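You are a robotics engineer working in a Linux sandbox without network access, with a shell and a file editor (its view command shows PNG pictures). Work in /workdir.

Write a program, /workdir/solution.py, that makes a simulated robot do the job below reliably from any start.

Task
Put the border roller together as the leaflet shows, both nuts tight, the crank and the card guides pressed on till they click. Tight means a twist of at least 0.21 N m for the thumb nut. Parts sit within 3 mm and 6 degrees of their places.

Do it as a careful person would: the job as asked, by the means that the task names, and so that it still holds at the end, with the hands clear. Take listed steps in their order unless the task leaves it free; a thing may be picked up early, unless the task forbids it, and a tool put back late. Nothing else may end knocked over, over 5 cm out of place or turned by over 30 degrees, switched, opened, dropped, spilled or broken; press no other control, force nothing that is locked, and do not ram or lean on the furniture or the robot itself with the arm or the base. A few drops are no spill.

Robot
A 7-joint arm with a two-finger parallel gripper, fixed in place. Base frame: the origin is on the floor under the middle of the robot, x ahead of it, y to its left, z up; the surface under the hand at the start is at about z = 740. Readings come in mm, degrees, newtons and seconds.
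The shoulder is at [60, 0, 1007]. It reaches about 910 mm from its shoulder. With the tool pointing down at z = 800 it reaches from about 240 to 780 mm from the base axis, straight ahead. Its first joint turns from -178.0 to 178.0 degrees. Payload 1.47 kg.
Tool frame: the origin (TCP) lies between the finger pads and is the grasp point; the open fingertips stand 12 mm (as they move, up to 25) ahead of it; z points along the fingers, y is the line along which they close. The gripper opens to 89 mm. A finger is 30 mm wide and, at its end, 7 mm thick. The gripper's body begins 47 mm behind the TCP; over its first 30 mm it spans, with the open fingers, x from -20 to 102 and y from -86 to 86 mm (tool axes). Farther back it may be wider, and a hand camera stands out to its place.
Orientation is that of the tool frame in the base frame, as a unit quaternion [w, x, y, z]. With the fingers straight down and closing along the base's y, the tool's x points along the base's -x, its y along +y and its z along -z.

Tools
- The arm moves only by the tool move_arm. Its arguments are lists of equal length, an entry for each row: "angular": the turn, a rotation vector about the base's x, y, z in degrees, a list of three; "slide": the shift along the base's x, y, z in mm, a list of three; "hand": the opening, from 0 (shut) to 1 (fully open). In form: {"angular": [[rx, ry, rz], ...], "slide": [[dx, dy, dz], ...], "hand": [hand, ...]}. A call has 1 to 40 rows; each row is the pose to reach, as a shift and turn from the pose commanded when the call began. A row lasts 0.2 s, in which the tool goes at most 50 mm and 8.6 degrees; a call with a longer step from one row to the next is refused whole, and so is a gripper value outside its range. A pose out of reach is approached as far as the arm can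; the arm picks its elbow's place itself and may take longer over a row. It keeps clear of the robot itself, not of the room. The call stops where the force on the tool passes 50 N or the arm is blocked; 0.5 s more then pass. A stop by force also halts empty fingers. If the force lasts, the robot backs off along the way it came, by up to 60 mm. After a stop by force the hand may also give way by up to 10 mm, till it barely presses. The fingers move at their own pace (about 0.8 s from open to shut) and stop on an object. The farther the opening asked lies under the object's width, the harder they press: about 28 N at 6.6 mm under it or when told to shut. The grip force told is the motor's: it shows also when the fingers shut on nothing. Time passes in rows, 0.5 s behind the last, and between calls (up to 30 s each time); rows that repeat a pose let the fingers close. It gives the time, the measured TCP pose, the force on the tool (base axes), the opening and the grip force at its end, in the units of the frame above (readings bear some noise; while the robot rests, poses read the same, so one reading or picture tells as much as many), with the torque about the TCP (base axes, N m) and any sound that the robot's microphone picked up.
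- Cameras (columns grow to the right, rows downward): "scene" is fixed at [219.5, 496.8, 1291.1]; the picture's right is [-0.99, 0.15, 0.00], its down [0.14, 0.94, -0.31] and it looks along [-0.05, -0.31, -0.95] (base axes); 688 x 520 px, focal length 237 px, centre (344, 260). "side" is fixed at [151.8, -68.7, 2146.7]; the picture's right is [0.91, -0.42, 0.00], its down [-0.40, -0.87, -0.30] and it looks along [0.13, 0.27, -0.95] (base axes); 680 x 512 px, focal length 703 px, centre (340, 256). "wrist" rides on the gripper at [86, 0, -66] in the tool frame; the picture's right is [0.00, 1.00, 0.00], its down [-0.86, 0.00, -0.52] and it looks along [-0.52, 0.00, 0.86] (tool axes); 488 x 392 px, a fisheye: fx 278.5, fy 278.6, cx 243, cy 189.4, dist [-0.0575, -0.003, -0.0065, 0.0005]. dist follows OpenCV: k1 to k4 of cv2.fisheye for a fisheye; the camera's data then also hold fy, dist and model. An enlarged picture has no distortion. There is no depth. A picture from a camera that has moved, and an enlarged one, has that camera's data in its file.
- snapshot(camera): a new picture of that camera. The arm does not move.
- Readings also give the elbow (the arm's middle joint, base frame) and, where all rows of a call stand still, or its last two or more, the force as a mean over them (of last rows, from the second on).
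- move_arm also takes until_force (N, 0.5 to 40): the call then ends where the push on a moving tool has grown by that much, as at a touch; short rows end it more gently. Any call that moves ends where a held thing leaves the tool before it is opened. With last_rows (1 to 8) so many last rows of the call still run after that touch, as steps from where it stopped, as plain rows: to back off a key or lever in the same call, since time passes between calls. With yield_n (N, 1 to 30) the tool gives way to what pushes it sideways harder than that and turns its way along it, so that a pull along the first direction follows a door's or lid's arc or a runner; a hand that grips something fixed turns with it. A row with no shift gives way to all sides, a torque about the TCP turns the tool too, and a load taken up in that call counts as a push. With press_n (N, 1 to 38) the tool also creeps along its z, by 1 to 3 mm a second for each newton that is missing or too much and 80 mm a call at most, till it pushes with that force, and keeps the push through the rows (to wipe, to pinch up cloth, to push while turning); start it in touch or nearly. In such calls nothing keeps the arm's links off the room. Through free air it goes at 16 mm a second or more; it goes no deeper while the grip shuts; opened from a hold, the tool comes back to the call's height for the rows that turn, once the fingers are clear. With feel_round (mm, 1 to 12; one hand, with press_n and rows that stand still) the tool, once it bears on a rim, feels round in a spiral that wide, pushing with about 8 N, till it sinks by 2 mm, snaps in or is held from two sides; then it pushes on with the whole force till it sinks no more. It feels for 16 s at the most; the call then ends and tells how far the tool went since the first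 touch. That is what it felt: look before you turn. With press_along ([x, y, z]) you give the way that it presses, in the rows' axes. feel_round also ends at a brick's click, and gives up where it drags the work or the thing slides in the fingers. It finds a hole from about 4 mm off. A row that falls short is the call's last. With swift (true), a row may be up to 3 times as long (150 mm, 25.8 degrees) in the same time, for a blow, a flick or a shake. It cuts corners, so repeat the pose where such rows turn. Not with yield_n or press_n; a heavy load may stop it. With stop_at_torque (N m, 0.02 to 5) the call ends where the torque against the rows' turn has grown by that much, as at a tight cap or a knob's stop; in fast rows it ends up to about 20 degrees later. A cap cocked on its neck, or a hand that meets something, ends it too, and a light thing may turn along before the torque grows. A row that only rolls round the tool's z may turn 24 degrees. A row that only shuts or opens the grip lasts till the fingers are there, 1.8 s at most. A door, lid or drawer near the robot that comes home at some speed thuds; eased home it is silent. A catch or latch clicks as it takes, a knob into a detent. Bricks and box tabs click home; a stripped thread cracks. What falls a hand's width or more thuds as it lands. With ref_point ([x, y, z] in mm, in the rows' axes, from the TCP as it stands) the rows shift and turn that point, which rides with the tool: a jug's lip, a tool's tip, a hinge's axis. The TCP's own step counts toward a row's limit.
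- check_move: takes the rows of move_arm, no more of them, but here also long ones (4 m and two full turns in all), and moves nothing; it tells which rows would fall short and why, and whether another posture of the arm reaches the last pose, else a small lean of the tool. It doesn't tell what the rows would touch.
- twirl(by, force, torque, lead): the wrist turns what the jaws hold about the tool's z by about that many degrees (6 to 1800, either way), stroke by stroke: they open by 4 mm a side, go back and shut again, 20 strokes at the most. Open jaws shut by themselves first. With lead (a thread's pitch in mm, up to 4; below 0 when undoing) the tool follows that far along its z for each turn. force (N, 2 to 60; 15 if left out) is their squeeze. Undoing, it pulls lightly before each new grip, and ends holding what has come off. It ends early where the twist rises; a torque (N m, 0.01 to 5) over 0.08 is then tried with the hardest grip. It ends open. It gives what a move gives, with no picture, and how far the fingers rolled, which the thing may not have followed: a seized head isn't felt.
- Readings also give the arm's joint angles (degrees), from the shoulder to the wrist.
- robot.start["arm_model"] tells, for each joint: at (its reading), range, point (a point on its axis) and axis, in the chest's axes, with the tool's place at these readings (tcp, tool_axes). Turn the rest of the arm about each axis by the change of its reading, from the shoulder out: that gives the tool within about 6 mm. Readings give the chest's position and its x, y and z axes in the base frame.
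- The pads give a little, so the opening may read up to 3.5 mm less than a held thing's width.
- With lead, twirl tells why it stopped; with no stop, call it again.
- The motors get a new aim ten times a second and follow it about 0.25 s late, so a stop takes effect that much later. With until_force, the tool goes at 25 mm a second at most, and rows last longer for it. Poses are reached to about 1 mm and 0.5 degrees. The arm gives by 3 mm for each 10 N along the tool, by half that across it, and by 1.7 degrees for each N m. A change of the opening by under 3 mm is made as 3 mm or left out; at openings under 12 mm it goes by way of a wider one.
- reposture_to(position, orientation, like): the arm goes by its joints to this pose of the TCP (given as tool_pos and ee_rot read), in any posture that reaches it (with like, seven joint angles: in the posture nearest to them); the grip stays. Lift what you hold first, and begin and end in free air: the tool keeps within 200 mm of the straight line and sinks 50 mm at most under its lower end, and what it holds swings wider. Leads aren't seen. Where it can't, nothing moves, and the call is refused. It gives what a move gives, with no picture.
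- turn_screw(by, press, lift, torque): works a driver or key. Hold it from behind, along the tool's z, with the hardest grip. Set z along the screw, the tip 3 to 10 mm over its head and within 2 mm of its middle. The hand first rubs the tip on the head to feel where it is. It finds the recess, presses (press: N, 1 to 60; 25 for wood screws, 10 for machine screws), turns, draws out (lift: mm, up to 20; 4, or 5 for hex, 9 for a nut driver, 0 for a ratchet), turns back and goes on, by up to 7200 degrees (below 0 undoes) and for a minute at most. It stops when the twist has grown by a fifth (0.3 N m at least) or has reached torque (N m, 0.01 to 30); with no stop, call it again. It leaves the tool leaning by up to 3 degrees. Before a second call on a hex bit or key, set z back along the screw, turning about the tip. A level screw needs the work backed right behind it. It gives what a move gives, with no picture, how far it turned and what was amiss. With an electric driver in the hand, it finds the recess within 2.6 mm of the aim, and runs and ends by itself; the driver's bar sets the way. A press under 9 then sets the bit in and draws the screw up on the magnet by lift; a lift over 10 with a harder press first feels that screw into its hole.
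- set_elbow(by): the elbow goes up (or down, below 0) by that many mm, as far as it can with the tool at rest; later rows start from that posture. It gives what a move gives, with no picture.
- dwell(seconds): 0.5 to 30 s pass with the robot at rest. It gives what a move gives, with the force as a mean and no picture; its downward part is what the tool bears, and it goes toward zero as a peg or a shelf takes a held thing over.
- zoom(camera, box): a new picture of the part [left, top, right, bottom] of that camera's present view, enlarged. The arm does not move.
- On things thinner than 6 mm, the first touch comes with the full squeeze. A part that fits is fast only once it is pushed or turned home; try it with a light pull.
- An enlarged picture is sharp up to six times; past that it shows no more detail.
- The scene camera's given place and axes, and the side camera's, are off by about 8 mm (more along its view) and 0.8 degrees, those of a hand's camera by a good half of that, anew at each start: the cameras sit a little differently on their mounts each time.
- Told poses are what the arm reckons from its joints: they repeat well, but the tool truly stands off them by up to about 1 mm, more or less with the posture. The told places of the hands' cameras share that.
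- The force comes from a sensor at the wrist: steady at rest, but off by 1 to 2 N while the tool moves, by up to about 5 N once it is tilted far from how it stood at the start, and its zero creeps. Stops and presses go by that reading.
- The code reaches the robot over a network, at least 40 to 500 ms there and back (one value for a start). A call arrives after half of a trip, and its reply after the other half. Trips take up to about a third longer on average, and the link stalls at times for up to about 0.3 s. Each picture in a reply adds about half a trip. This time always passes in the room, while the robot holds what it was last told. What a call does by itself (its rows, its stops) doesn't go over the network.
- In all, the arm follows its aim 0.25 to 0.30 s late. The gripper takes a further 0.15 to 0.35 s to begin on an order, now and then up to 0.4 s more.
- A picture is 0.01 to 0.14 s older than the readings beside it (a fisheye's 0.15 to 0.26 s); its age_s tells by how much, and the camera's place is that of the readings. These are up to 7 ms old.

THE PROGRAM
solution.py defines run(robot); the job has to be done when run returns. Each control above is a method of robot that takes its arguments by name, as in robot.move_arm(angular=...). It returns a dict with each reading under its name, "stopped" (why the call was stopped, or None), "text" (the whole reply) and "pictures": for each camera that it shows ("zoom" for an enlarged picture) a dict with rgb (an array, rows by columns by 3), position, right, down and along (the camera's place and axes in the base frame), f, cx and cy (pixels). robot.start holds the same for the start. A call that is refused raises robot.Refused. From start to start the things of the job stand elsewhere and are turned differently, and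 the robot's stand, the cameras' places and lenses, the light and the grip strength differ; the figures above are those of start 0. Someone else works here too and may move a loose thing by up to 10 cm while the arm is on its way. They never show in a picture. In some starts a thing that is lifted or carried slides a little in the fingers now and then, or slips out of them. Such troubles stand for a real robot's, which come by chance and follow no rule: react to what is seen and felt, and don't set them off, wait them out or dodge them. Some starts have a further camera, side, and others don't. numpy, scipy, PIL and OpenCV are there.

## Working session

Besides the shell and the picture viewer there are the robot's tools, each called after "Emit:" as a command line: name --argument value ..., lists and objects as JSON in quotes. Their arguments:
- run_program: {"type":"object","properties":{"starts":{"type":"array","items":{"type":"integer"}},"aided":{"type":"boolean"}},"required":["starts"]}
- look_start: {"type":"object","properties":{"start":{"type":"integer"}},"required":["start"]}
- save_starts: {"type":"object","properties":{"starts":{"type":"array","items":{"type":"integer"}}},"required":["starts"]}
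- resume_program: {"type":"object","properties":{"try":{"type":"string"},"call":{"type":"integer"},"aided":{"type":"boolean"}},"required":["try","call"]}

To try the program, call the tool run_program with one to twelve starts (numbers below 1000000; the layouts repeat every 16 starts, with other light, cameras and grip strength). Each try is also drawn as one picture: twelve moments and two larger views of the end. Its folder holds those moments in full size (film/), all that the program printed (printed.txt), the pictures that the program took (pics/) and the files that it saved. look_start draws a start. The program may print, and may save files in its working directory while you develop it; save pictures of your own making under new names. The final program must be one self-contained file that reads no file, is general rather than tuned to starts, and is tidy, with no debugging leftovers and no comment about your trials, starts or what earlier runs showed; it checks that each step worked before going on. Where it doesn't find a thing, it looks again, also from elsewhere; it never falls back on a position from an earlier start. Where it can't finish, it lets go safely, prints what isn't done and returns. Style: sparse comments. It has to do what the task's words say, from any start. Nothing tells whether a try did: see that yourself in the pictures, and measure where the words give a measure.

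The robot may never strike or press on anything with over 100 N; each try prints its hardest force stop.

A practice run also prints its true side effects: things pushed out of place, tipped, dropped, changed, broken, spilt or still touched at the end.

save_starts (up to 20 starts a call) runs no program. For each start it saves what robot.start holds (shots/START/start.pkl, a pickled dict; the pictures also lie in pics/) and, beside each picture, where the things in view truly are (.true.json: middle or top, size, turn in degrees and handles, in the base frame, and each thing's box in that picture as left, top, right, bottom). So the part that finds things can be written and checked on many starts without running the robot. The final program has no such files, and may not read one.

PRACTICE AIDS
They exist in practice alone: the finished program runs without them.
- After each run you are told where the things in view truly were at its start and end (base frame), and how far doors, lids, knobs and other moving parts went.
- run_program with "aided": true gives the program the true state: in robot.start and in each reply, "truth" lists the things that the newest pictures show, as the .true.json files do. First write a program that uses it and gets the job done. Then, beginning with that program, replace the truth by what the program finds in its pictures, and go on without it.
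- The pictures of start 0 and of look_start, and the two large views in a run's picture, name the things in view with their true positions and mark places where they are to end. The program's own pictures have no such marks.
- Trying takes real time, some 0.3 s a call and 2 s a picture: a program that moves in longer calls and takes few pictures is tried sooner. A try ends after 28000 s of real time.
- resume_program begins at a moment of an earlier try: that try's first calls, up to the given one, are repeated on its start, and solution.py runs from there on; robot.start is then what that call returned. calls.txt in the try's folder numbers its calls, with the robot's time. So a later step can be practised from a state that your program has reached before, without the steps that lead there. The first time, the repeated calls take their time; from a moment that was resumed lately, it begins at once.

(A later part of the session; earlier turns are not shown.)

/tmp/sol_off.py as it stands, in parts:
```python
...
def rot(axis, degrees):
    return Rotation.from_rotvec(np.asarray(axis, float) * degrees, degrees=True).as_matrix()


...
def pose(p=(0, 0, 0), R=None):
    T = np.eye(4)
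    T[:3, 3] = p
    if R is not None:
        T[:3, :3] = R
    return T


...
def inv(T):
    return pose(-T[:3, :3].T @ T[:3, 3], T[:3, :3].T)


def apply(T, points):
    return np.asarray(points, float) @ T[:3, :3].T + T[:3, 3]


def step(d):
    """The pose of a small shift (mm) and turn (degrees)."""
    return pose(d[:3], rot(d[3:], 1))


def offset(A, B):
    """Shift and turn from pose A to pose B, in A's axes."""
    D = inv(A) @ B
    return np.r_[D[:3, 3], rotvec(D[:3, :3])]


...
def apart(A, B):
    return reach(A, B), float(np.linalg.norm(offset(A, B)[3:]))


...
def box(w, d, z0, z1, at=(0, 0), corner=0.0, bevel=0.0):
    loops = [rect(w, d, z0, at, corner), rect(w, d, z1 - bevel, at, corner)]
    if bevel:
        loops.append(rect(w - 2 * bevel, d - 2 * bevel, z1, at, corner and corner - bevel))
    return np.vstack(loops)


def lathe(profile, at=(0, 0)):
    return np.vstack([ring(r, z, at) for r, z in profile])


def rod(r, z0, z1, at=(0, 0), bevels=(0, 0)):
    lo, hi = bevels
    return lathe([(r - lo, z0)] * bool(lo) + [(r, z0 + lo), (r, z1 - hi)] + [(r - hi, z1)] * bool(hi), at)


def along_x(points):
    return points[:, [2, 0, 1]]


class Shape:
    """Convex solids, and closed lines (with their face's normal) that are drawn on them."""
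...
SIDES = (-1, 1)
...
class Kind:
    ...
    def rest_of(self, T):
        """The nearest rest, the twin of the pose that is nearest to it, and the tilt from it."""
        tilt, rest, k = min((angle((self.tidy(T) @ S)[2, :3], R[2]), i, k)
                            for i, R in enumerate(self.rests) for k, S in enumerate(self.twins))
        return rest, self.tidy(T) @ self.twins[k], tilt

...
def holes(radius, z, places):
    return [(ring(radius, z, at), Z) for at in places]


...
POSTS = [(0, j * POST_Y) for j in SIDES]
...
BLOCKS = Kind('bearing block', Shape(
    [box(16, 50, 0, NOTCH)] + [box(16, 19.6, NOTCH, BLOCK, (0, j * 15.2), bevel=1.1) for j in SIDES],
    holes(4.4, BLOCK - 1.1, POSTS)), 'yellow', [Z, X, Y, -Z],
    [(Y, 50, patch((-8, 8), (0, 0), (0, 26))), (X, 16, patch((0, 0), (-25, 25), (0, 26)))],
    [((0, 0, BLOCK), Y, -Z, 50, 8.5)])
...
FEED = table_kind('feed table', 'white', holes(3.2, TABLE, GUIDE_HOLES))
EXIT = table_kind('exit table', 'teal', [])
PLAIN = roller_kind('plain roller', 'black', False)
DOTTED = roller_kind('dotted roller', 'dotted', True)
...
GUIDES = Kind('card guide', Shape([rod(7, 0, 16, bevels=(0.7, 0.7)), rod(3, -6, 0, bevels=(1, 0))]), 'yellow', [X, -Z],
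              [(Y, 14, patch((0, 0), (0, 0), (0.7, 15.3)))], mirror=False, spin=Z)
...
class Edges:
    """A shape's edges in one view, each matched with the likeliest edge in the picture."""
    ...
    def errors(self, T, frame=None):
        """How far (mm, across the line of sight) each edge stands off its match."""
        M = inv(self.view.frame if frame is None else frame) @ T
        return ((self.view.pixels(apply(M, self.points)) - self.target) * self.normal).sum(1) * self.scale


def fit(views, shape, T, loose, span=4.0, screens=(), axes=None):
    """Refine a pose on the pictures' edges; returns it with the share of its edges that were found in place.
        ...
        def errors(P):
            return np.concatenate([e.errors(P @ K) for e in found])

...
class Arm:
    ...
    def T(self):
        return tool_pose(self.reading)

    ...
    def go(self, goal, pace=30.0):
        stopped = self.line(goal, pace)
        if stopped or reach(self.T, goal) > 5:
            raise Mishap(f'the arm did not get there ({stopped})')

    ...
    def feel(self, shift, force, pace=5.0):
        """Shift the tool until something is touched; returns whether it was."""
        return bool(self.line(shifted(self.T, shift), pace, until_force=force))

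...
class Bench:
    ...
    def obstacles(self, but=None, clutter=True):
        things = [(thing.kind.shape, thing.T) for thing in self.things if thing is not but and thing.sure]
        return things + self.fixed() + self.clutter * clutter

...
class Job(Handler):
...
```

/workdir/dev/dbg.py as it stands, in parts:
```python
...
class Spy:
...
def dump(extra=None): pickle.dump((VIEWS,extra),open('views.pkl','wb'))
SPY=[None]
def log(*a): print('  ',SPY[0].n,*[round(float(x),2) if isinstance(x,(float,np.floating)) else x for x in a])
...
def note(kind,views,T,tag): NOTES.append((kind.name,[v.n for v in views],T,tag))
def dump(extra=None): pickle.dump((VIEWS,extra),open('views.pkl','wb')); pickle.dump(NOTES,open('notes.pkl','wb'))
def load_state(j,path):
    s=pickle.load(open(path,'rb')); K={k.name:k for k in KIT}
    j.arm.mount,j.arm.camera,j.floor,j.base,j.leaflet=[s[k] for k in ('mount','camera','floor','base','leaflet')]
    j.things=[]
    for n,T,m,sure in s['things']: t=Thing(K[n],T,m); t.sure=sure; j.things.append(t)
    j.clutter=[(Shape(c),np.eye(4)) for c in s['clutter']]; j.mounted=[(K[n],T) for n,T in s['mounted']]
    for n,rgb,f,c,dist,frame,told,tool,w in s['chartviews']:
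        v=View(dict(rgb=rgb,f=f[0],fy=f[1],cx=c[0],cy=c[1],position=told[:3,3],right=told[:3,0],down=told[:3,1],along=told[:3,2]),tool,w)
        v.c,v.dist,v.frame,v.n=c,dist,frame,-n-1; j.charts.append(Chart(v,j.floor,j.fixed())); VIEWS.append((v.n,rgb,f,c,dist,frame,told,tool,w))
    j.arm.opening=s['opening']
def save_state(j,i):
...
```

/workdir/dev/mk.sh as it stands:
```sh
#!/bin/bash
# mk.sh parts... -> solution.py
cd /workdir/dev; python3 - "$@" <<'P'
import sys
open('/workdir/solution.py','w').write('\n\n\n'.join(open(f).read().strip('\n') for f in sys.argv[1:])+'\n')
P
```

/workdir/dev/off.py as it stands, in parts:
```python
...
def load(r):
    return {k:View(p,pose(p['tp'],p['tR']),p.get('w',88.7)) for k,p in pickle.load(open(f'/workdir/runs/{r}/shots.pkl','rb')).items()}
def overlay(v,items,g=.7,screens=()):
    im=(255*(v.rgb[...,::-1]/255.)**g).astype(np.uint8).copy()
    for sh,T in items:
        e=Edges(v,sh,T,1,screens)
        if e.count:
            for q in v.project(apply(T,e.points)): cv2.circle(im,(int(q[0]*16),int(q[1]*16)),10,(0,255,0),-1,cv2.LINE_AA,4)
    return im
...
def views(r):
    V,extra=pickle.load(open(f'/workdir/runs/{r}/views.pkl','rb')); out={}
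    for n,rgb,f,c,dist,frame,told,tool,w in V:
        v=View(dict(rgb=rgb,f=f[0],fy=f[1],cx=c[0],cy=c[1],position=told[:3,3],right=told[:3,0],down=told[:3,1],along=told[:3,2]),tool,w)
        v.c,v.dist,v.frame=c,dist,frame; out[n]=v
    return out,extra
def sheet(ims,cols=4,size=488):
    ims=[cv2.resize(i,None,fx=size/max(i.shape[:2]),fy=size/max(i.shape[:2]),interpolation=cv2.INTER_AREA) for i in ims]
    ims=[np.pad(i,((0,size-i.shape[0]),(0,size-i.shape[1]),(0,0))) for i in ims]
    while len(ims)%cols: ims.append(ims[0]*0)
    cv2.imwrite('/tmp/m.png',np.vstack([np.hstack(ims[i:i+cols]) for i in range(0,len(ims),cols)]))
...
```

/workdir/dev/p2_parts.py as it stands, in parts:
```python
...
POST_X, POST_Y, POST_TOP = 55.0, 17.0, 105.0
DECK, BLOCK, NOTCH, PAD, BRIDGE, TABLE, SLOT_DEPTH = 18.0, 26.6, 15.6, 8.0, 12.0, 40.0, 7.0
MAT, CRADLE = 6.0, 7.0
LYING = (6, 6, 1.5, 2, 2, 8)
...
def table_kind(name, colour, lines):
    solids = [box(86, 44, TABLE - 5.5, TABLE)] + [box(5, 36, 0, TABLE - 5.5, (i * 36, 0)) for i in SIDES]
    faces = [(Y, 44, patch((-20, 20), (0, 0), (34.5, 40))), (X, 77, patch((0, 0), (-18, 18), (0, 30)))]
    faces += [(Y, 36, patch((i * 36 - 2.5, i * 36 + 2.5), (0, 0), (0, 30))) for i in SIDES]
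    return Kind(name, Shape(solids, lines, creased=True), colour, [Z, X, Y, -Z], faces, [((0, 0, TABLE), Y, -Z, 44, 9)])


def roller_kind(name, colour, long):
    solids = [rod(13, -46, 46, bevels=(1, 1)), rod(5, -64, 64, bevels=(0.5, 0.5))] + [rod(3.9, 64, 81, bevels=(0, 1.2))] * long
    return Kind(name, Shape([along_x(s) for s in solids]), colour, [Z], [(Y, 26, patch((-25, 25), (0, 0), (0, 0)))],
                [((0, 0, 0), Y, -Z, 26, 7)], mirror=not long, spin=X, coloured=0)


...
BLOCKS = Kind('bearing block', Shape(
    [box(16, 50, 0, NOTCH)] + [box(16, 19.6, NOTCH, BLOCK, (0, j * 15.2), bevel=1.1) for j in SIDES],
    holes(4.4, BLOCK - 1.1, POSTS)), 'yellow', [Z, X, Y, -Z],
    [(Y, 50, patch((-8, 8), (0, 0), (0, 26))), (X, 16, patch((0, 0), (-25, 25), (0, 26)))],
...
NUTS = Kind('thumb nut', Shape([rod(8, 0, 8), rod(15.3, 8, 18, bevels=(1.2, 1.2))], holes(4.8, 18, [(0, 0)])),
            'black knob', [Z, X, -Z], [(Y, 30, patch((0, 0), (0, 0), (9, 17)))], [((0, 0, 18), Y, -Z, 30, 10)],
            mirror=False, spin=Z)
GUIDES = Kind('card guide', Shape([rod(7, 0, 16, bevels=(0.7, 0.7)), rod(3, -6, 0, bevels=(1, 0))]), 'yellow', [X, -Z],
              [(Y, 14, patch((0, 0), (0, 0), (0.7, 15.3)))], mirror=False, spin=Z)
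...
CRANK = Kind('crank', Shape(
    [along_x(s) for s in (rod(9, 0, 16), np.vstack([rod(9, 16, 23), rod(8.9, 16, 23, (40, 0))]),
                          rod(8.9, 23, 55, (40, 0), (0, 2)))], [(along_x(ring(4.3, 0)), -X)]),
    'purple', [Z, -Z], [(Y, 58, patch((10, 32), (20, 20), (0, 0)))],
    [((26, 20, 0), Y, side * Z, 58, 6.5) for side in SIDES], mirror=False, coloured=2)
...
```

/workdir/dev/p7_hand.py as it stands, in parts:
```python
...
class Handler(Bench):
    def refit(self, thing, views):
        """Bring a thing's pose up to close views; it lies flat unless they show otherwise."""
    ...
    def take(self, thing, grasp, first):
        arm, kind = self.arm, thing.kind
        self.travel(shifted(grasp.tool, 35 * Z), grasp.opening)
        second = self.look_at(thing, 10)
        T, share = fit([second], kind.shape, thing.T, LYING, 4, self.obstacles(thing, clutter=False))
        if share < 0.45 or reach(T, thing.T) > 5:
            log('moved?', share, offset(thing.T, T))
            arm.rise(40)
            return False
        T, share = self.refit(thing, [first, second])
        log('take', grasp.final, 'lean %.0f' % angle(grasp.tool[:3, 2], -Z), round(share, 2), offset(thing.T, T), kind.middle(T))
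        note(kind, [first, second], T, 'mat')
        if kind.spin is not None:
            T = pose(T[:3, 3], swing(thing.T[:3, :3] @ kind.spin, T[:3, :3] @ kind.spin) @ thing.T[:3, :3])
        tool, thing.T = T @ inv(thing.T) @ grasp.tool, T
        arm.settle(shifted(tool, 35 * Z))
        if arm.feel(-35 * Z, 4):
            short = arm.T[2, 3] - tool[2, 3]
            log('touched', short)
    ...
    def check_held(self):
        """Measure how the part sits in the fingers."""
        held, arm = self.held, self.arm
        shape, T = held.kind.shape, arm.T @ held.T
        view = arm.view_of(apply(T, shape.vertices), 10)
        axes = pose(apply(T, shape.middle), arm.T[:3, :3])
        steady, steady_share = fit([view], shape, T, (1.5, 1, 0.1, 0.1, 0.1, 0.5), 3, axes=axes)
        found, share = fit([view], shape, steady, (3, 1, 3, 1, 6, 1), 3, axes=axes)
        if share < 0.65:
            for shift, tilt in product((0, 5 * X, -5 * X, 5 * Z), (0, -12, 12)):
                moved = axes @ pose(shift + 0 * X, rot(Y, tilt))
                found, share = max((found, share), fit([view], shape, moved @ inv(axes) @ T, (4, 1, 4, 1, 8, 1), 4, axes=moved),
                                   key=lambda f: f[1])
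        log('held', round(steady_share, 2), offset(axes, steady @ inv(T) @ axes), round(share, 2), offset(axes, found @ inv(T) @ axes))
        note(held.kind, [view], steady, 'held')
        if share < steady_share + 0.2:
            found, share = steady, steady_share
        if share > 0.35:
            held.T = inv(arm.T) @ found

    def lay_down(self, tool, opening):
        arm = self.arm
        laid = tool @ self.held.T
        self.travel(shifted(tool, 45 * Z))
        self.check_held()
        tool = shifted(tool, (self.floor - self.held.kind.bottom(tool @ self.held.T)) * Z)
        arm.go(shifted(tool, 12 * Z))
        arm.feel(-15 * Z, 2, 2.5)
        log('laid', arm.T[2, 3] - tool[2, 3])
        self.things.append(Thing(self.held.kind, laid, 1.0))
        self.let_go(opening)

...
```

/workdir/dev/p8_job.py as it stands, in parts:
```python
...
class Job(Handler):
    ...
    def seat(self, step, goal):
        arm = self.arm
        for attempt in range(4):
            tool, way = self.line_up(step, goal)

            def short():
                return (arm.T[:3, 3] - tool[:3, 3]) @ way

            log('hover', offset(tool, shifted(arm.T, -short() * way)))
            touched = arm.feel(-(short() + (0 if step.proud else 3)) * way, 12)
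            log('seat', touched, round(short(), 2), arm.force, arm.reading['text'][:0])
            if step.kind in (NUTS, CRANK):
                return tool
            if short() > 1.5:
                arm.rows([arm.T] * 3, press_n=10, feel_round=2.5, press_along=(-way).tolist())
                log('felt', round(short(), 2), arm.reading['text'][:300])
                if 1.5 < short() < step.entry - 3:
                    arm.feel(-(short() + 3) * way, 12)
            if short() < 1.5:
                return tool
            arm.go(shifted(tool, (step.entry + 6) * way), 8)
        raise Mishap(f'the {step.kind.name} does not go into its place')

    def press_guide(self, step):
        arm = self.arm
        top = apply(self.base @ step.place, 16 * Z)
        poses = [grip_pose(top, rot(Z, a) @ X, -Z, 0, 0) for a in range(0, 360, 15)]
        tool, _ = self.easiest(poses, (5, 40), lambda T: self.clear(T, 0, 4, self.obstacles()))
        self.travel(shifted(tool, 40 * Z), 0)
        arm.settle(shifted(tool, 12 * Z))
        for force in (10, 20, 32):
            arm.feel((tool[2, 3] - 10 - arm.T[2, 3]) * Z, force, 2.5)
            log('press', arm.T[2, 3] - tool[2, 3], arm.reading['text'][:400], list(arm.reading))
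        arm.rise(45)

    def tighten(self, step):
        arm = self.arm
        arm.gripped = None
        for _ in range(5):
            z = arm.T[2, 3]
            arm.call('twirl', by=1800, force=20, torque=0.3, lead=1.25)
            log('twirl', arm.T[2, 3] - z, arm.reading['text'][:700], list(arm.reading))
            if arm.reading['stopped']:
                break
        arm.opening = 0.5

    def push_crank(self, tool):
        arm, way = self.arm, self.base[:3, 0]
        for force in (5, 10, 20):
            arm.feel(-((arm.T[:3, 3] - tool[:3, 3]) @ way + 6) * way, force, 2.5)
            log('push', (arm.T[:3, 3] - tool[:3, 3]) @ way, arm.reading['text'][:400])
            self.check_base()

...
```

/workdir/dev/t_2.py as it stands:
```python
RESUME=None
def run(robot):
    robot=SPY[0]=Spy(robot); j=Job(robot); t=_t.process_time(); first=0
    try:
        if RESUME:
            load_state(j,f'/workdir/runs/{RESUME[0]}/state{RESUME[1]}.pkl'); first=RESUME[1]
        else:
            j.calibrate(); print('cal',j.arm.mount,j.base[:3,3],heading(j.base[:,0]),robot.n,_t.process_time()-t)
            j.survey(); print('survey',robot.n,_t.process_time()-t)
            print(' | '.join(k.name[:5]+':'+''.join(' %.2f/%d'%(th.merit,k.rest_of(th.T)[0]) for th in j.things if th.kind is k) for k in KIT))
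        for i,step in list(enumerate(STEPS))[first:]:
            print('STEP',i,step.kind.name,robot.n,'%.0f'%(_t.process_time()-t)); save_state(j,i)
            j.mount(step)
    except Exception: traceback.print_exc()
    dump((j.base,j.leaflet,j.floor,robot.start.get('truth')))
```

View /tmp/m.png

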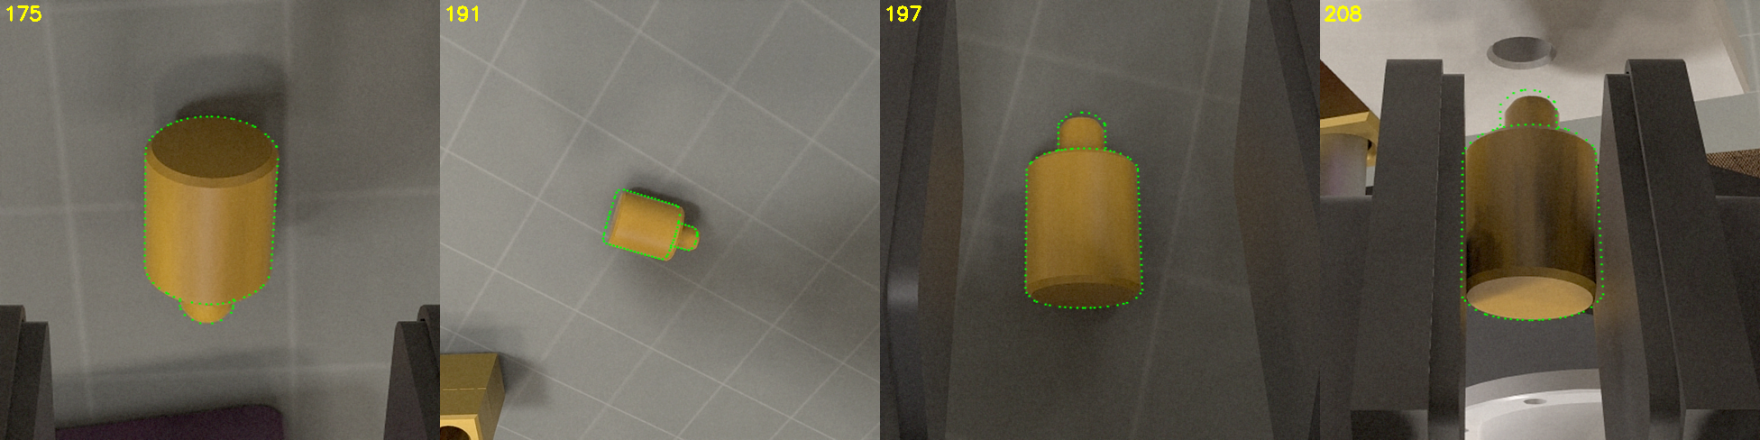

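```bash
cd /workdir/runs/014_start0; ls film pics | tail -n 30 | tr '\n' ' '; python3 -c "
import cv2,glob,numpy as np
f=sorted(glob.glob('film/*')); print(f)
print([cv2.imread(x).shape for x in f[-3:]], cv2.imread('film.png').shape)"
```

```text
157_zoom.json 157_zoom.png 168_zoom.json 168_zoom.png 169_zoom.json 169_zoom.png 179_zoom.json 179_zoom.png 183_zoom.json 183_zoom.png 194_zoom.json 194_zoom.png 195_zoom.json 195_zoom.png 206_zoom.json 206_zoom.png 209_zoom.json 209_zoom.png 218_zoom.json 218_zoom.png 227_zoom.json 227_zoom.png 233_zoom.json 233_zoom.png 245_zoom.json 245_zoom.png 246_zoom.json 246_zoom.png 247_zoom.json 247_zoom.png ['film/00_0s.png', 'film/01_24s.png', 'film/02_43s.png', 'film/03_66s.png', 'film/04_100s.png', 'film/05_127s.png', 'film/06_152s.png', 'film/07_191s.png', 'film/08_226s.png', 'film/09_282s.png', 'film/10_335s.png', 'film/11_405s.png']
[(400, 640, 3), (400, 640, 3), (400, 640, 3)] (1000, 1280, 3)
```

View /workdir/runs/014_start0/film.png

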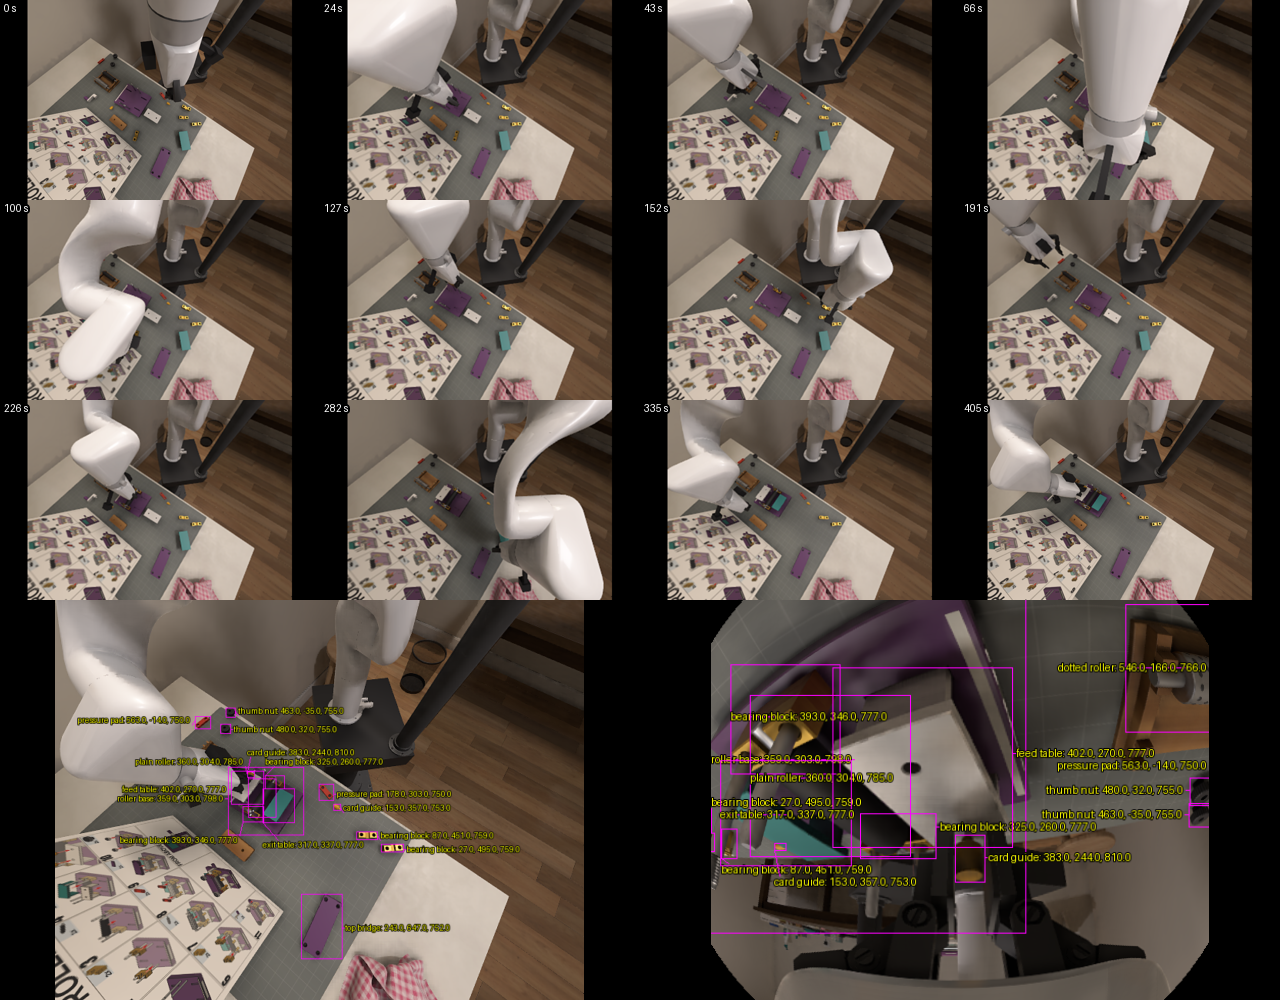

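```bash
cd /workdir/dev; cat > tune.py <<'E'
import sys; sys.path.insert(0,'/workdir/dev')
from off import *
import functools
@functools.lru_cache(None)
def run_data(r): return views(r)+(pickle.load(open(f'/workdir/runs/{r}/notes.pkl','rb')),)
def tune(runs,kind,build,p0,tags=('mat','held','play'),free=None,sig=0.5):
    names=list(p0); p=np.array([p0[k] for k in names],float); pin=p.copy(); obs=[]
    for r in runs:
        V,ex,N=run_data(r)
        obs+=[[[V[n] for n in ns],T,T,tag,ex[2]] for a,ns,T,tag in N if a==kind.name and tag in tags]
    def verts(p):
        s,l=build(**dict(zip(names,p))); return np.vstack(list(s)+[q for q,_ in l])
    for span in (1.5,1.0,0.7,0.6):
        sh=Shape(*build(**dict(zip(names,p))),creased=kind.shape.sharp.any())
        E=[[e for e in (Edges(v,sh,o[1],span) for v in o[0]) if e.count] for o in obs]
        def res(x):
            W=verts(x[:len(p)]); out=[(x[:len(p)]-pin)/sig*0.3]
            for i,(o,es) in enumerate(zip(obs,E)):
                d=x[len(p)+6*i:len(p)+6*i+6]; T=o[1]@step(d)
                for e in es:
                    a,b=(W[sh.ends[e.edges,k]] for k in (0,1)); e.points=a+(b-a)*e.t[:,None]; out.append(e.errors(T)*e.trust*np.minimum(1,0.25/e.scale))
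                if o[3]=='mat':
                    up=T[2,:3]; R=kind.rests[kind.rest_of(o[2])[0]]
                    out.append([(apply(T,W)[:,2].min()-o[4])*(2 if kind not in (PLAIN,DOTTED) else 0)]); out.append((up-o[2][2,:3])*100*(kind.spin is None))
                out.append(offset(o[2],T)*0.1)
            return np.concatenate(out)
        s=least_squares(res,np.r_[p,np.zeros(6*len(obs))],loss='soft_l1',f_scale=0.12,max_nfev=8); p=s.x[:len(p)]
        for i,o in enumerate(obs): o[1]=o[1]@step(s.x[len(p)+6*i:len(p)+6*i+6])
    print(kind.name,len(obs),{k:round(float(v),2) for k,v in zip(names,p)},'res %.3f'%np.median(np.abs(s.fun)))
    sh=Shape(*build(**dict(zip(names,p))),creased=kind.shape.sharp.any())
    return sh,obs
def guide(r,h,b,pr,pl,pb,pt): return [rod(r,0,h,bevels=(b,b)),lathe([(pr-pb,-pl),(pr,-pl+pt),(pr,0)])],[]
def block(w,l,h,nh,nw,b,hr): return [box(w,l,0,nh)]+[box(w,(l-nw)/2,nh,h,(0,j*(l+nw)/4),bevel=b) for j in SIDES],holes(hr,h-b,POSTS)
def table(w,d,h,t,lx,lw,ld,hr,hx): return [box(w,d,h-t,h)]+[box(lw,ld,0,h-t,(i*lx,0)) for i in SIDES],holes(hr,h,[(hx,0),(-hx,0)])
def table2(w,d,h,t,lx,lw,ld): return table(w,d,h,t,lx,lw,ld,1,1)[0],[]
def roller(r,l,b,sr,sl): return [along_x(s) for s in (rod(r,-l,l,bevels=(b,b)),rod(sr,-sl,sl,bevels=(.5,.5)))],[]
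if __name__=='__main__':
    R=sys.argv[1:]
    sh,obs=tune(R,GUIDES,guide,dict(r=7,h=16,b=.7,pr=3,pl=6,pb=1,pt=1))
    ims=[overlay(v,[(sh,o[1])]) for o in obs for v in o[0]][-4:]
    for k,b,p in ((BLOCKS,block,dict(w=16,l=50,h=26.6,nh=15.6,nw=10.8,b=1.1,hr=4.4)),(FEED,table,dict(w=86,d=44,h=40,t=5.5,lx=36,lw=5,ld=36,hr=3.2,hx=24)),(EXIT,table2,dict(w=86,d=44,h=40,t=5.5,lx=36,lw=5,ld=36)),(PLAIN,roller,dict(r=13,l=46,b=1,sr=5,sl=64))):
        sh,obs=tune(R,k,b,p); ims+=[overlay(o[0][-1],[(sh,o[1])]) for o in obs if o[3]=='held'][:1]
    sheet(ims,4,440)
E
time python3 tune.py 014_start0
```

```text
card guide 4 {'r': 6.91, 'h': 16.02, 'b': 0.59, 'pr': 2.86, 'pl': 5.42, 'pb': 0.8, 'pt': 1.1} res 0.053
bearing block 4 {'w': 16.17, 'l': 50.04, 'h': 25.99, 'nh': 14.95, 'nw': 10.83, 'b': 1.14, 'hr': 4.51} res 0.037
feed table 3 {'w': 85.59, 'd': 43.77, 'h': 39.82, 't': 5.13, 'lx': 35.82, 'lw': 4.62, 'ld': 36.09, 'hr': 3.18, 'hx': 23.87} res 0.041
exit table 2 {'w': 86.15, 'd': 44.15, 'h': 40.22, 't': 5.15, 'lx': 35.93, 'lw': 4.97, 'ld': 36.4} res 0.047
plain roller 2 {'r': 12.91, 'l': 45.86, 'b': 0.78, 'sr': 4.95, 'sl': 63.67} res 0.043
real	0m3.671s
user	0m6.175s
sys	0m0.149s
```

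View /tmp/m.png

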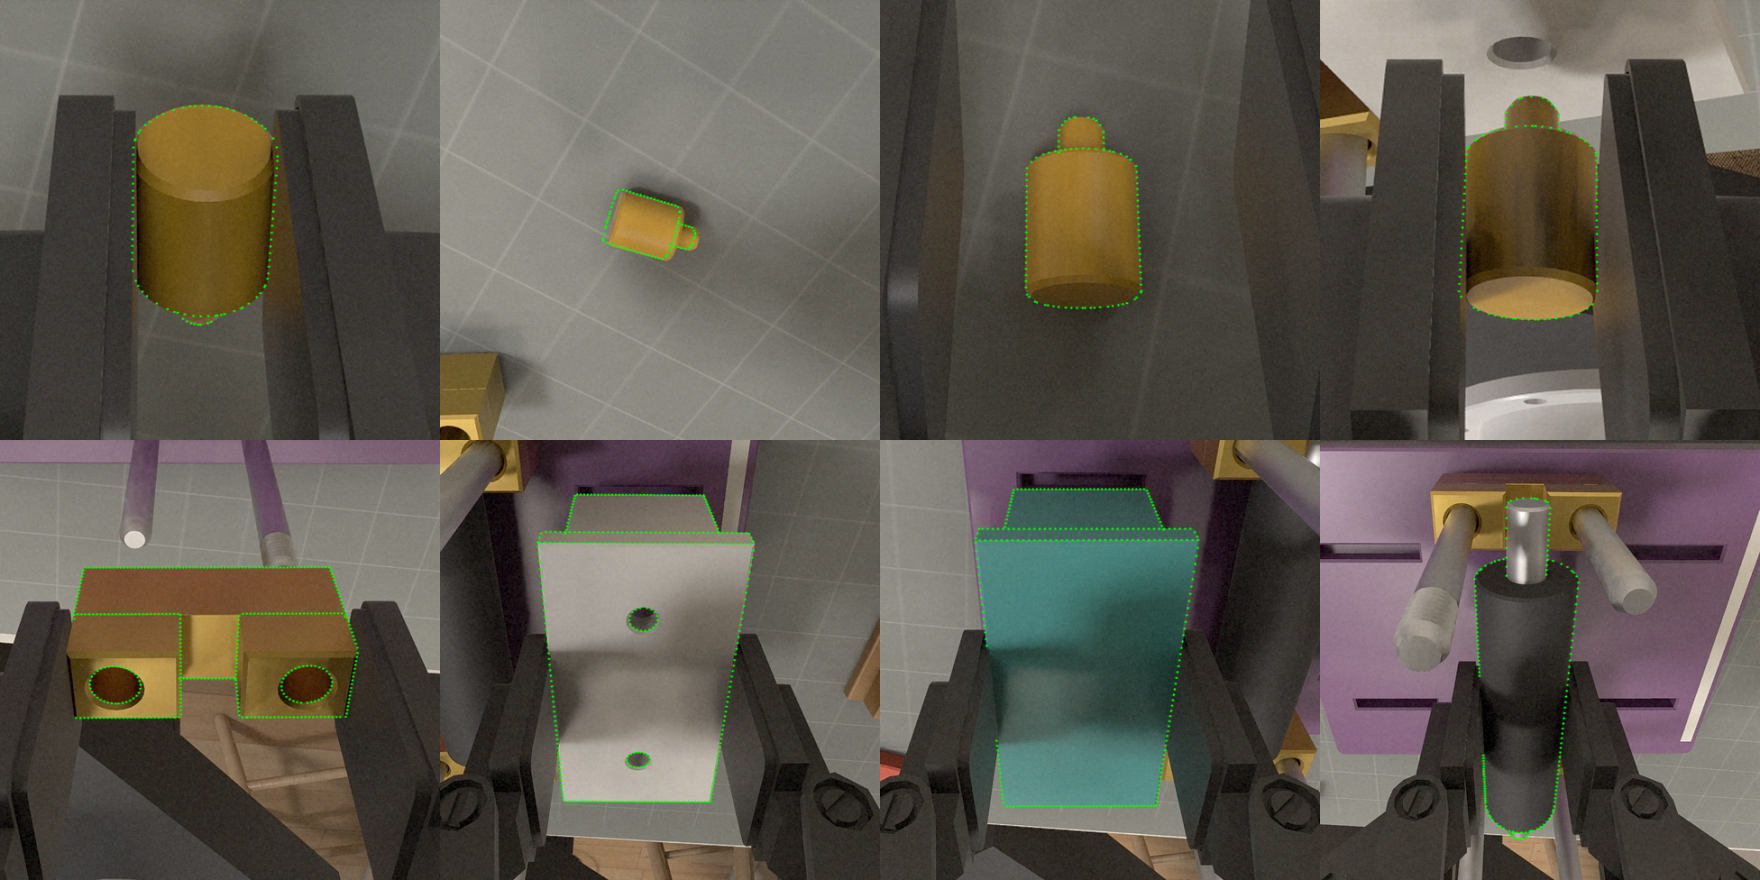

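```bash
cd /workdir/dev; python3 - <<'E'
s=open('p2_parts.py').read()
s=s.replace("18.0, 26.6, 15.6, 8.0","18.0, 26.0, 15.0, 8.0")
s=s.replace("""[box(16, 19.6, NOTCH, BLOCK, (0, j * 15.2), bevel=1.1) for j in SIDES],
    holes(4.4, BLOCK - 1.1, POSTS)), 'yellow'""","""[box(16, 19.6, NOTCH, BLOCK, (0, j * 15.2)) for j in SIDES],
    holes(4.5, BLOCK - 1.1, POSTS)), 'yellow'""")
s=s.replace("[rod(7, 0, 16, bevels=(0.7, 0.7)), rod(3, -6, 0, bevels=(1, 0))]","[rod(6.95, 0, 16, bevels=(0.6, 0.6)), rod(2.9, -5.5, 0, bevels=(0.9, 0))]")
s=s.replace("solids = [box(86, 44, TABLE - 5.5, TABLE)] + [box(5, 36, 0, TABLE - 5.5, (i * 36, 0)) for i in SIDES]","solids = [box(86, 44, TABLE - 5.1, TABLE)] + [box(5, 36.2, 0, TABLE - 5.1, (i * 36, 0)) for i in SIDES]")
s=s.replace("rod(13, -46, 46, bevels=(1, 1))","rod(13, -46, 46, bevels=(0.8, 0.8))")
open('p2_parts.py','w').write(s)
s=open('p7_hand.py').read()
old=s[s.index("        steady, steady_share = fit([view], shape, T, (1.5"):s.index("    def lay_down")]
new='''        steady, _ = fit([view], shape, T, (0.7, 0.7, 0.4, 0.1, 0.4, 0.4), 3, axes=axes)
        found, share = fit([view], shape, T, (3, 1, 3, 0.3, 6, 0.5), 3, axes=axes)
        if share < 0.75:
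            for shift, tilt in product((0 * X, 5 * X, -5 * X, 5 * Z), (0, -12, 12)):
                moved = axes @ pose(shift, rot(Y, tilt))
                other = fit([view], shape, moved @ inv(axes) @ T, (4, 1, 4, 0.3, 8, 0.5), 4, axes=moved)
                found, share = max((found, share), (other[0], other[1] - 0.05), key=lambda f: f[1])
        log('held', offset(axes, steady @ inv(T) @ axes), round(share, 2), offset(axes, found @ inv(T) @ axes))
        note(held.kind, [view], steady, 'held')
        far, turned = apart(steady @ pose(shape.middle), found @ pose(shape.middle))
        if share > 0.35:
            held.T = inv(arm.T) @ (found if far > 1.2 or turned > 2.5 else steady)

'''
s=s.replace(old,new)
s=s.replace("""        T, share = self.refit(thing, [first, second])
""","""        if kind is not GUIDES:
            T, share = self.refit(thing, [first, second])
""")
s=s.replace("""fit([second], kind.shape, thing.T, LYING, 4, self.obstacles(thing, clutter=False))""","""fit([second], kind.shape, thing.T, (6, 6, 0.1, 0.2, 0.2, 8), 4, self.obstacles(thing, clutter=False))""")
open('p7_hand.py','w').write(s)
s=open('p8_job.py').read()
s=s.replace("""            if step.kind in (NUTS, CRANK):
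                return tool
""","""            if step.kind is GUIDES:
                for f in (5, 10, 10):
                    arm.feel(-4 * way, f, 2)
                    log('guide', round(short(), 2), arm.force, arm.reading['stopped'], said(arm.reading))
                    if short() < 0:
                        break
                self.check_held()
                return tool
            if step.kind in (NUTS, CRANK):
                return tool
""")
s=s.replace("arm.reading['text'][:400], list(arm.reading))","arm.force, said(arm.reading))").replace("arm.reading['text'][:700], list(arm.reading))","said(arm.reading))").replace("arm.reading['text'][:400])","arm.force, said(arm.reading))").replace("arm.reading['text'][:300])","said(arm.reading))").replace(", arm.reading['text'][:0])",", said(arm.reading))")
open('p8_job.py','w').write(s)
s=open('dbg.py').read()
s+='''def said(r):
    skip=('time','tool_pos','ee_rot','contact_force','moment','width','grip_force','joint','elbow','chest','mean force','truth','pictures')
    return ' | '.join(l[:260] for l in r['text'].split('\\n') if l and not l.startswith(skip))+' '+str({k:v for k,v in r.items() if not k.startswith(skip+('text','stopped'))})[:200]
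'''
open('dbg.py','w').write(s)
E
cat > go.sh <<'E'
#!/bin/bash
# go.sh [run step]
cd /workdir/dev
if [ -n "$1" ]; then sed -i "1s/.*/RESUME=('$1',$2)/" t_2.py; grep "STEP $2 " ../runs/$1/printed.txt; else sed -i "1s/.*/RESUME=None/" t_2.py; fi
./mk.sh p[1-9]_*.py dbg.py t_2.py; cd /workdir; python3 -c "import solution"
E
chmod +x go.sh; ./go.sh 014_start0 5
```

```text
STEP 5 card guide 167 28
```

Emit:
resume_program --try "014_start0" --call 167

```text
start 0: the program crashed; ended at 311 s after 0 calls; force stops 0; side effects: none; picture: runs/015_start0/film.png
truly, at the start (base frame, mm): roller base middle [359.0, 303.0, 798.0], turned 52.0 degrees; bearing block middle [354.0, 506.0, 759.0], turned -23.0 degrees; bearing block middle [87.0, 451.0, 759.0], turned 80.0 degrees; bearing block middle [59.0, 399.0, 759.0], turned -124.0 degrees; bearing block middle [27.0, 495.0, 759.0], turned -95.0 degrees; pressure pad middle [178.0, 303.0, 750.0], turned 30.0 degrees; pressure pad middle [563.0, -14.0, 750.0], turned -49.0 degrees; plain roller middle [497.0, 129.0, 766.0], turned 45.0 degrees; dotted roller middle [546.0, 166.0, 766.0], turned 45.0 degrees; feed table middle [255.0, 418.0, 766.0], turned 140.0 degrees; exit table middle [112.0, 562.0, 766.0], turned 89.0 degrees; top bridge middle [243.0, 648.0, 752.0], turned 54.0 degrees; card guide middle [154.0, 358.0, 753.0], turned 138.0 degrees; card guide middle [486.0, 332.0, 753.0], turned -136.0 degrees; thumb nut middle [463.0, -35.0, 755.0], turned 153.0 degrees; thumb nut middle [480.0, 32.0, 755.0], turned 71.0 degrees
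truly, at the end (base frame, mm): roller base middle [359.0, 303.0, 798.0], turned 52.0 degrees; bearing block middle [325.0, 260.0, 777.0], turned 52.0 degrees; bearing block middle [87.0, 451.0, 759.0], turned 80.0 degrees; bearing block middle [393.0, 346.0, 777.0], turned -129.0 degrees; bearing block middle [27.0, 495.0, 759.0], turned -95.0 degrees; pressure pad middle [178.0, 303.0, 750.0], turned 30.0 degrees; pressure pad middle [563.0, -13.0, 750.0], turned -49.0 degrees; plain roller middle [360.0, 304.0, 785.0], turned -38.0 degrees; dotted roller middle [546.0, 166.0, 766.0], turned 45.0 degrees; feed table middle [402.0, 270.0, 777.0], turned 51.0 degrees; exit table middle [317.0, 337.0, 777.0], turned 52.0 degrees; top bridge middle [243.0, 648.0, 752.0], turned 54.0 degrees; card guide middle [153.0, 357.0, 753.0], turned -132.0 degrees; card guide middle [487.0, 331.0, 753.0], turned -49.0 degrees; thumb nut middle [463.0, -35.0, 755.0], turned 153.0 degrees; thumb nut middle [480.0, 32.0, 755.0], turned 71.0 degrees
Traceback (most recent call last):
  File "solution.py", line 1621, in run
    robot=SPY[0]=Spy(robot); j=Job(robot); t=_t.process_time(); first=0
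                               ~~~^^^^^^^
  File "solution.py", line 881, in __init__
    self.arm = Arm(robot)
               ~~~^^^^^^^
  File "solution.py", line 762, in __init__
    self.lens = View(robot.start['pictures']['wrist'])
                     ~~~~~~~~~~~~~~~~~~~~~~~^^^^^^^^^
KeyError: 'wrist'
```

```bash
cd /workdir/dev; ls ../shots | tr '\n' ' '; cp ../shots/0/start.pkl ../runs/014_start0/start.pkl; python3 - <<'E'
s=open('t_2.py').read()
s=s.replace("""    robot=SPY[0]=Spy(robot); j=Job(robot); t=_t.process_time(); first=0
""","""    robot=SPY[0]=Spy(robot); now=robot.start
    if RESUME: robot.start=pickle.load(open(f'/workdir/runs/{RESUME[0]}/start.pkl','rb'))
    pickle.dump(robot.start,open('start.pkl','wb'))
    j=Job(robot); t=_t.process_time(); first=0; j.arm.reading=now
""")
open('t_2.py','w').write(s)
s=open('dbg.py').read()
s=s.replace("    j.arm.opening=s['opening']","    j.arm.opening=s['opening']; SPY[0].n=s['call']")
s=s.replace("v.c,v.dist,v.frame,v.n=c,dist,frame,-n-1;","v.c,v.dist,v.frame,v.n=c,dist,frame,n;")
open('dbg.py','w').write(s)
E
./go.sh 014_start0 5
```

```text
0 1 10 11 12 13 14 15 2 3 4 5 6 7 8 9 STEP 5 card guide 167 28
```

Emit:
resume_program --try "014_start0" --call 167

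```text
start 0: the program ran to its end; ended at 1105 s after 337 calls; force stops 0; side effects: none; picture: runs/016_start0/film.png
truly, at the start (base frame, mm): roller base middle [359.0, 303.0, 798.0], turned 52.0 degrees; bearing block middle [354.0, 506.0, 759.0], turned -23.0 degrees; bearing block middle [87.0, 451.0, 759.0], turned 80.0 degrees; bearing block middle [59.0, 399.0, 759.0], turned -124.0 degrees; bearing block middle [27.0, 495.0, 759.0], turned -95.0 degrees; pressure pad middle [178.0, 303.0, 750.0], turned 30.0 degrees; pressure pad middle [563.0, -14.0, 750.0], turned -49.0 degrees; plain roller middle [497.0, 129.0, 766.0], turned 45.0 degrees; dotted roller middle [546.0, 166.0, 766.0], turned 45.0 degrees; feed table middle [255.0, 418.0, 766.0], turned 140.0 degrees; exit table middle [112.0, 562.0, 766.0], turned 89.0 degrees; top bridge middle [243.0, 648.0, 752.0], turned 54.0 degrees; card guide middle [154.0, 358.0, 753.0], turned 138.0 degrees; card guide middle [486.0, 332.0, 753.0], turned -136.0 degrees; thumb nut middle [463.0, -35.0, 755.0], turned 153.0 degrees; thumb nut middle [480.0, 32.0, 755.0], turned 71.0 degrees
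truly, at the end (base frame, mm): roller base middle [359.0, 304.0, 798.0], turned 52.0 degrees; bearing block middle [326.0, 261.0, 777.0], turned 52.0 degrees; bearing block middle [325.0, 261.0, 804.0], turned 52.0 degrees; bearing block middle [393.0, 347.0, 777.0], turned -129.0 degrees; bearing block middle [394.0, 347.0, 804.0], turned -129.0 degrees; pressure pad middle [394.0, 347.0, 821.0], turned -129.0 degrees; plain roller middle [360.0, 304.0, 785.0], turned -38.0 degrees; dotted roller middle [365.0, 311.0, 811.0], turned -39.0 degrees; feed table middle [402.0, 270.0, 777.0], turned 52.0 degrees; exit table middle [317.0, 337.0, 777.0], turned 52.0 degrees; top bridge middle [359.0, 304.0, 831.0], turned 51.0 degrees; card guide middle [417.0, 289.0, 803.0], turned 42.0 degrees; card guide middle [387.0, 251.0, 803.0], turned 44.0 degrees; thumb nut middle [463.0, -35.0, 755.0], turned 153.0 degrees; thumb nut middle [338.0, 250.0, 846.0], turned -93.0 degrees; roller crank middle [612.0, 249.0, 755.0], turned 46.0 degrees
op bridge [0.74] (0, 2.206637408534863e-05) [242.3  647.36 751.82]
   457 take True lean 0 0.78 [ 0.23 -0.15  0.    0.    0.   -0.03] [242.55 647.46 751.83]
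   462 gripped 50.0 [ 0.56  0.15  0.08 -0.41  0.05 -0.3 ]
   467 held [-0.56 -0.23 -0.85  0.01  0.05  0.1 ] 0.97 [-0.53 -0.23 -0.93  0.1   0.09  0.1 ]
   468 base 0.85 [-0.51 -0.46 -0.01  0.    0.    0.09]
   470 hover [ 0.12 -0.53  0.   -0.24  0.05  0.08]
   471 seat True 1.85 [0.2 0.4 0.3] stopped in row 8: the force on the tool changed by as much as was asked; the commanded pose now lies on the row's line, as far along as the tool got {}
   472 felt 0.45 the tool went since the first touch: [-0.4, -0.4, -1.4] {'the tool went since the first touch': [-0.4, -0.4, -1.4]}
STEP 13 thumb nut 474 28
   478 examine thumb nut [0.99, 0.99, 0.99] (0, 1.6131578029909146e-05) [479.77  31.65 754.82]
   482 take True lean 0 0.96 [ 0.2  -0.01  0.    0.    0.   -0.31] [479.97  31.64 754.83]
   486 gripped 29.2 [ 0.26  0.23 -0.09  0.26 -0.02  0.03]
   492 held [-0.93 -0.25 -0.38  0.01 -0.05 -0.01] 0.97 [-0.93 -0.26 -0.42  0.06 -0.27 -0.01]
   493 base 0.88 [ 0.24  1.01  0.02 -0.    0.   -0.08]
   494 hover [ 0.27  0.17  0.    0.25 -0.18 -0.  ]
   495 seat True 8.58 [-0.4  1.4  1. ] stopped in row 4: the force on the tool changed by as much as was asked; the commanded pose now lies on the row's line, as far along as the tool got {}
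   496 twirl -3.8 fingers rolled: 1010.0 | strokes: 7 {'fingers rolled': 1010.0, 'strokes': 7}
   497 twirl -2.4 fingers rolled: 900.0 | strokes: 6 {'fingers rolled': 900.0, 'strokes': 6}
   stop 498 twirl the twist at the wrist rose to the torque asked for
   498 twirl -1.1 fingers rolled: 277.0 | strokes: 4 | stopped: the twist at the wrist rose to the torque asked for {'fingers rolled': 277.0, 'strokes': 4}
STEP 14 thumb nut 500 30
   504 examine thumb nut [0.62] (1, 24.394920143893994) [408.98 357.93 761.41]
Traceback (most recent call last):
  File "solution.py", line 1634, in run
    j.mount(step)
    ~~~~~~~^^^^^^
  File "solution.py", line 1553, in mount
    grasp = self.fetch(kind, self.places(step))
  File "solution.py", line 1308, in fetch
    grasp = self.final_grasp(thing, places) or self.passing_grasp(thing, places)
                                               ~~~~~~~~~~~~~~~~~~^^^^^^^^^^^^^^^
  File "solution.py", line 1252, in passing_grasp
    raise Mishap(f'the {kind.name} cannot be gripped where it lies')
<run_path>.Mishap: the thumb nut cannot be gripped where it lies
```

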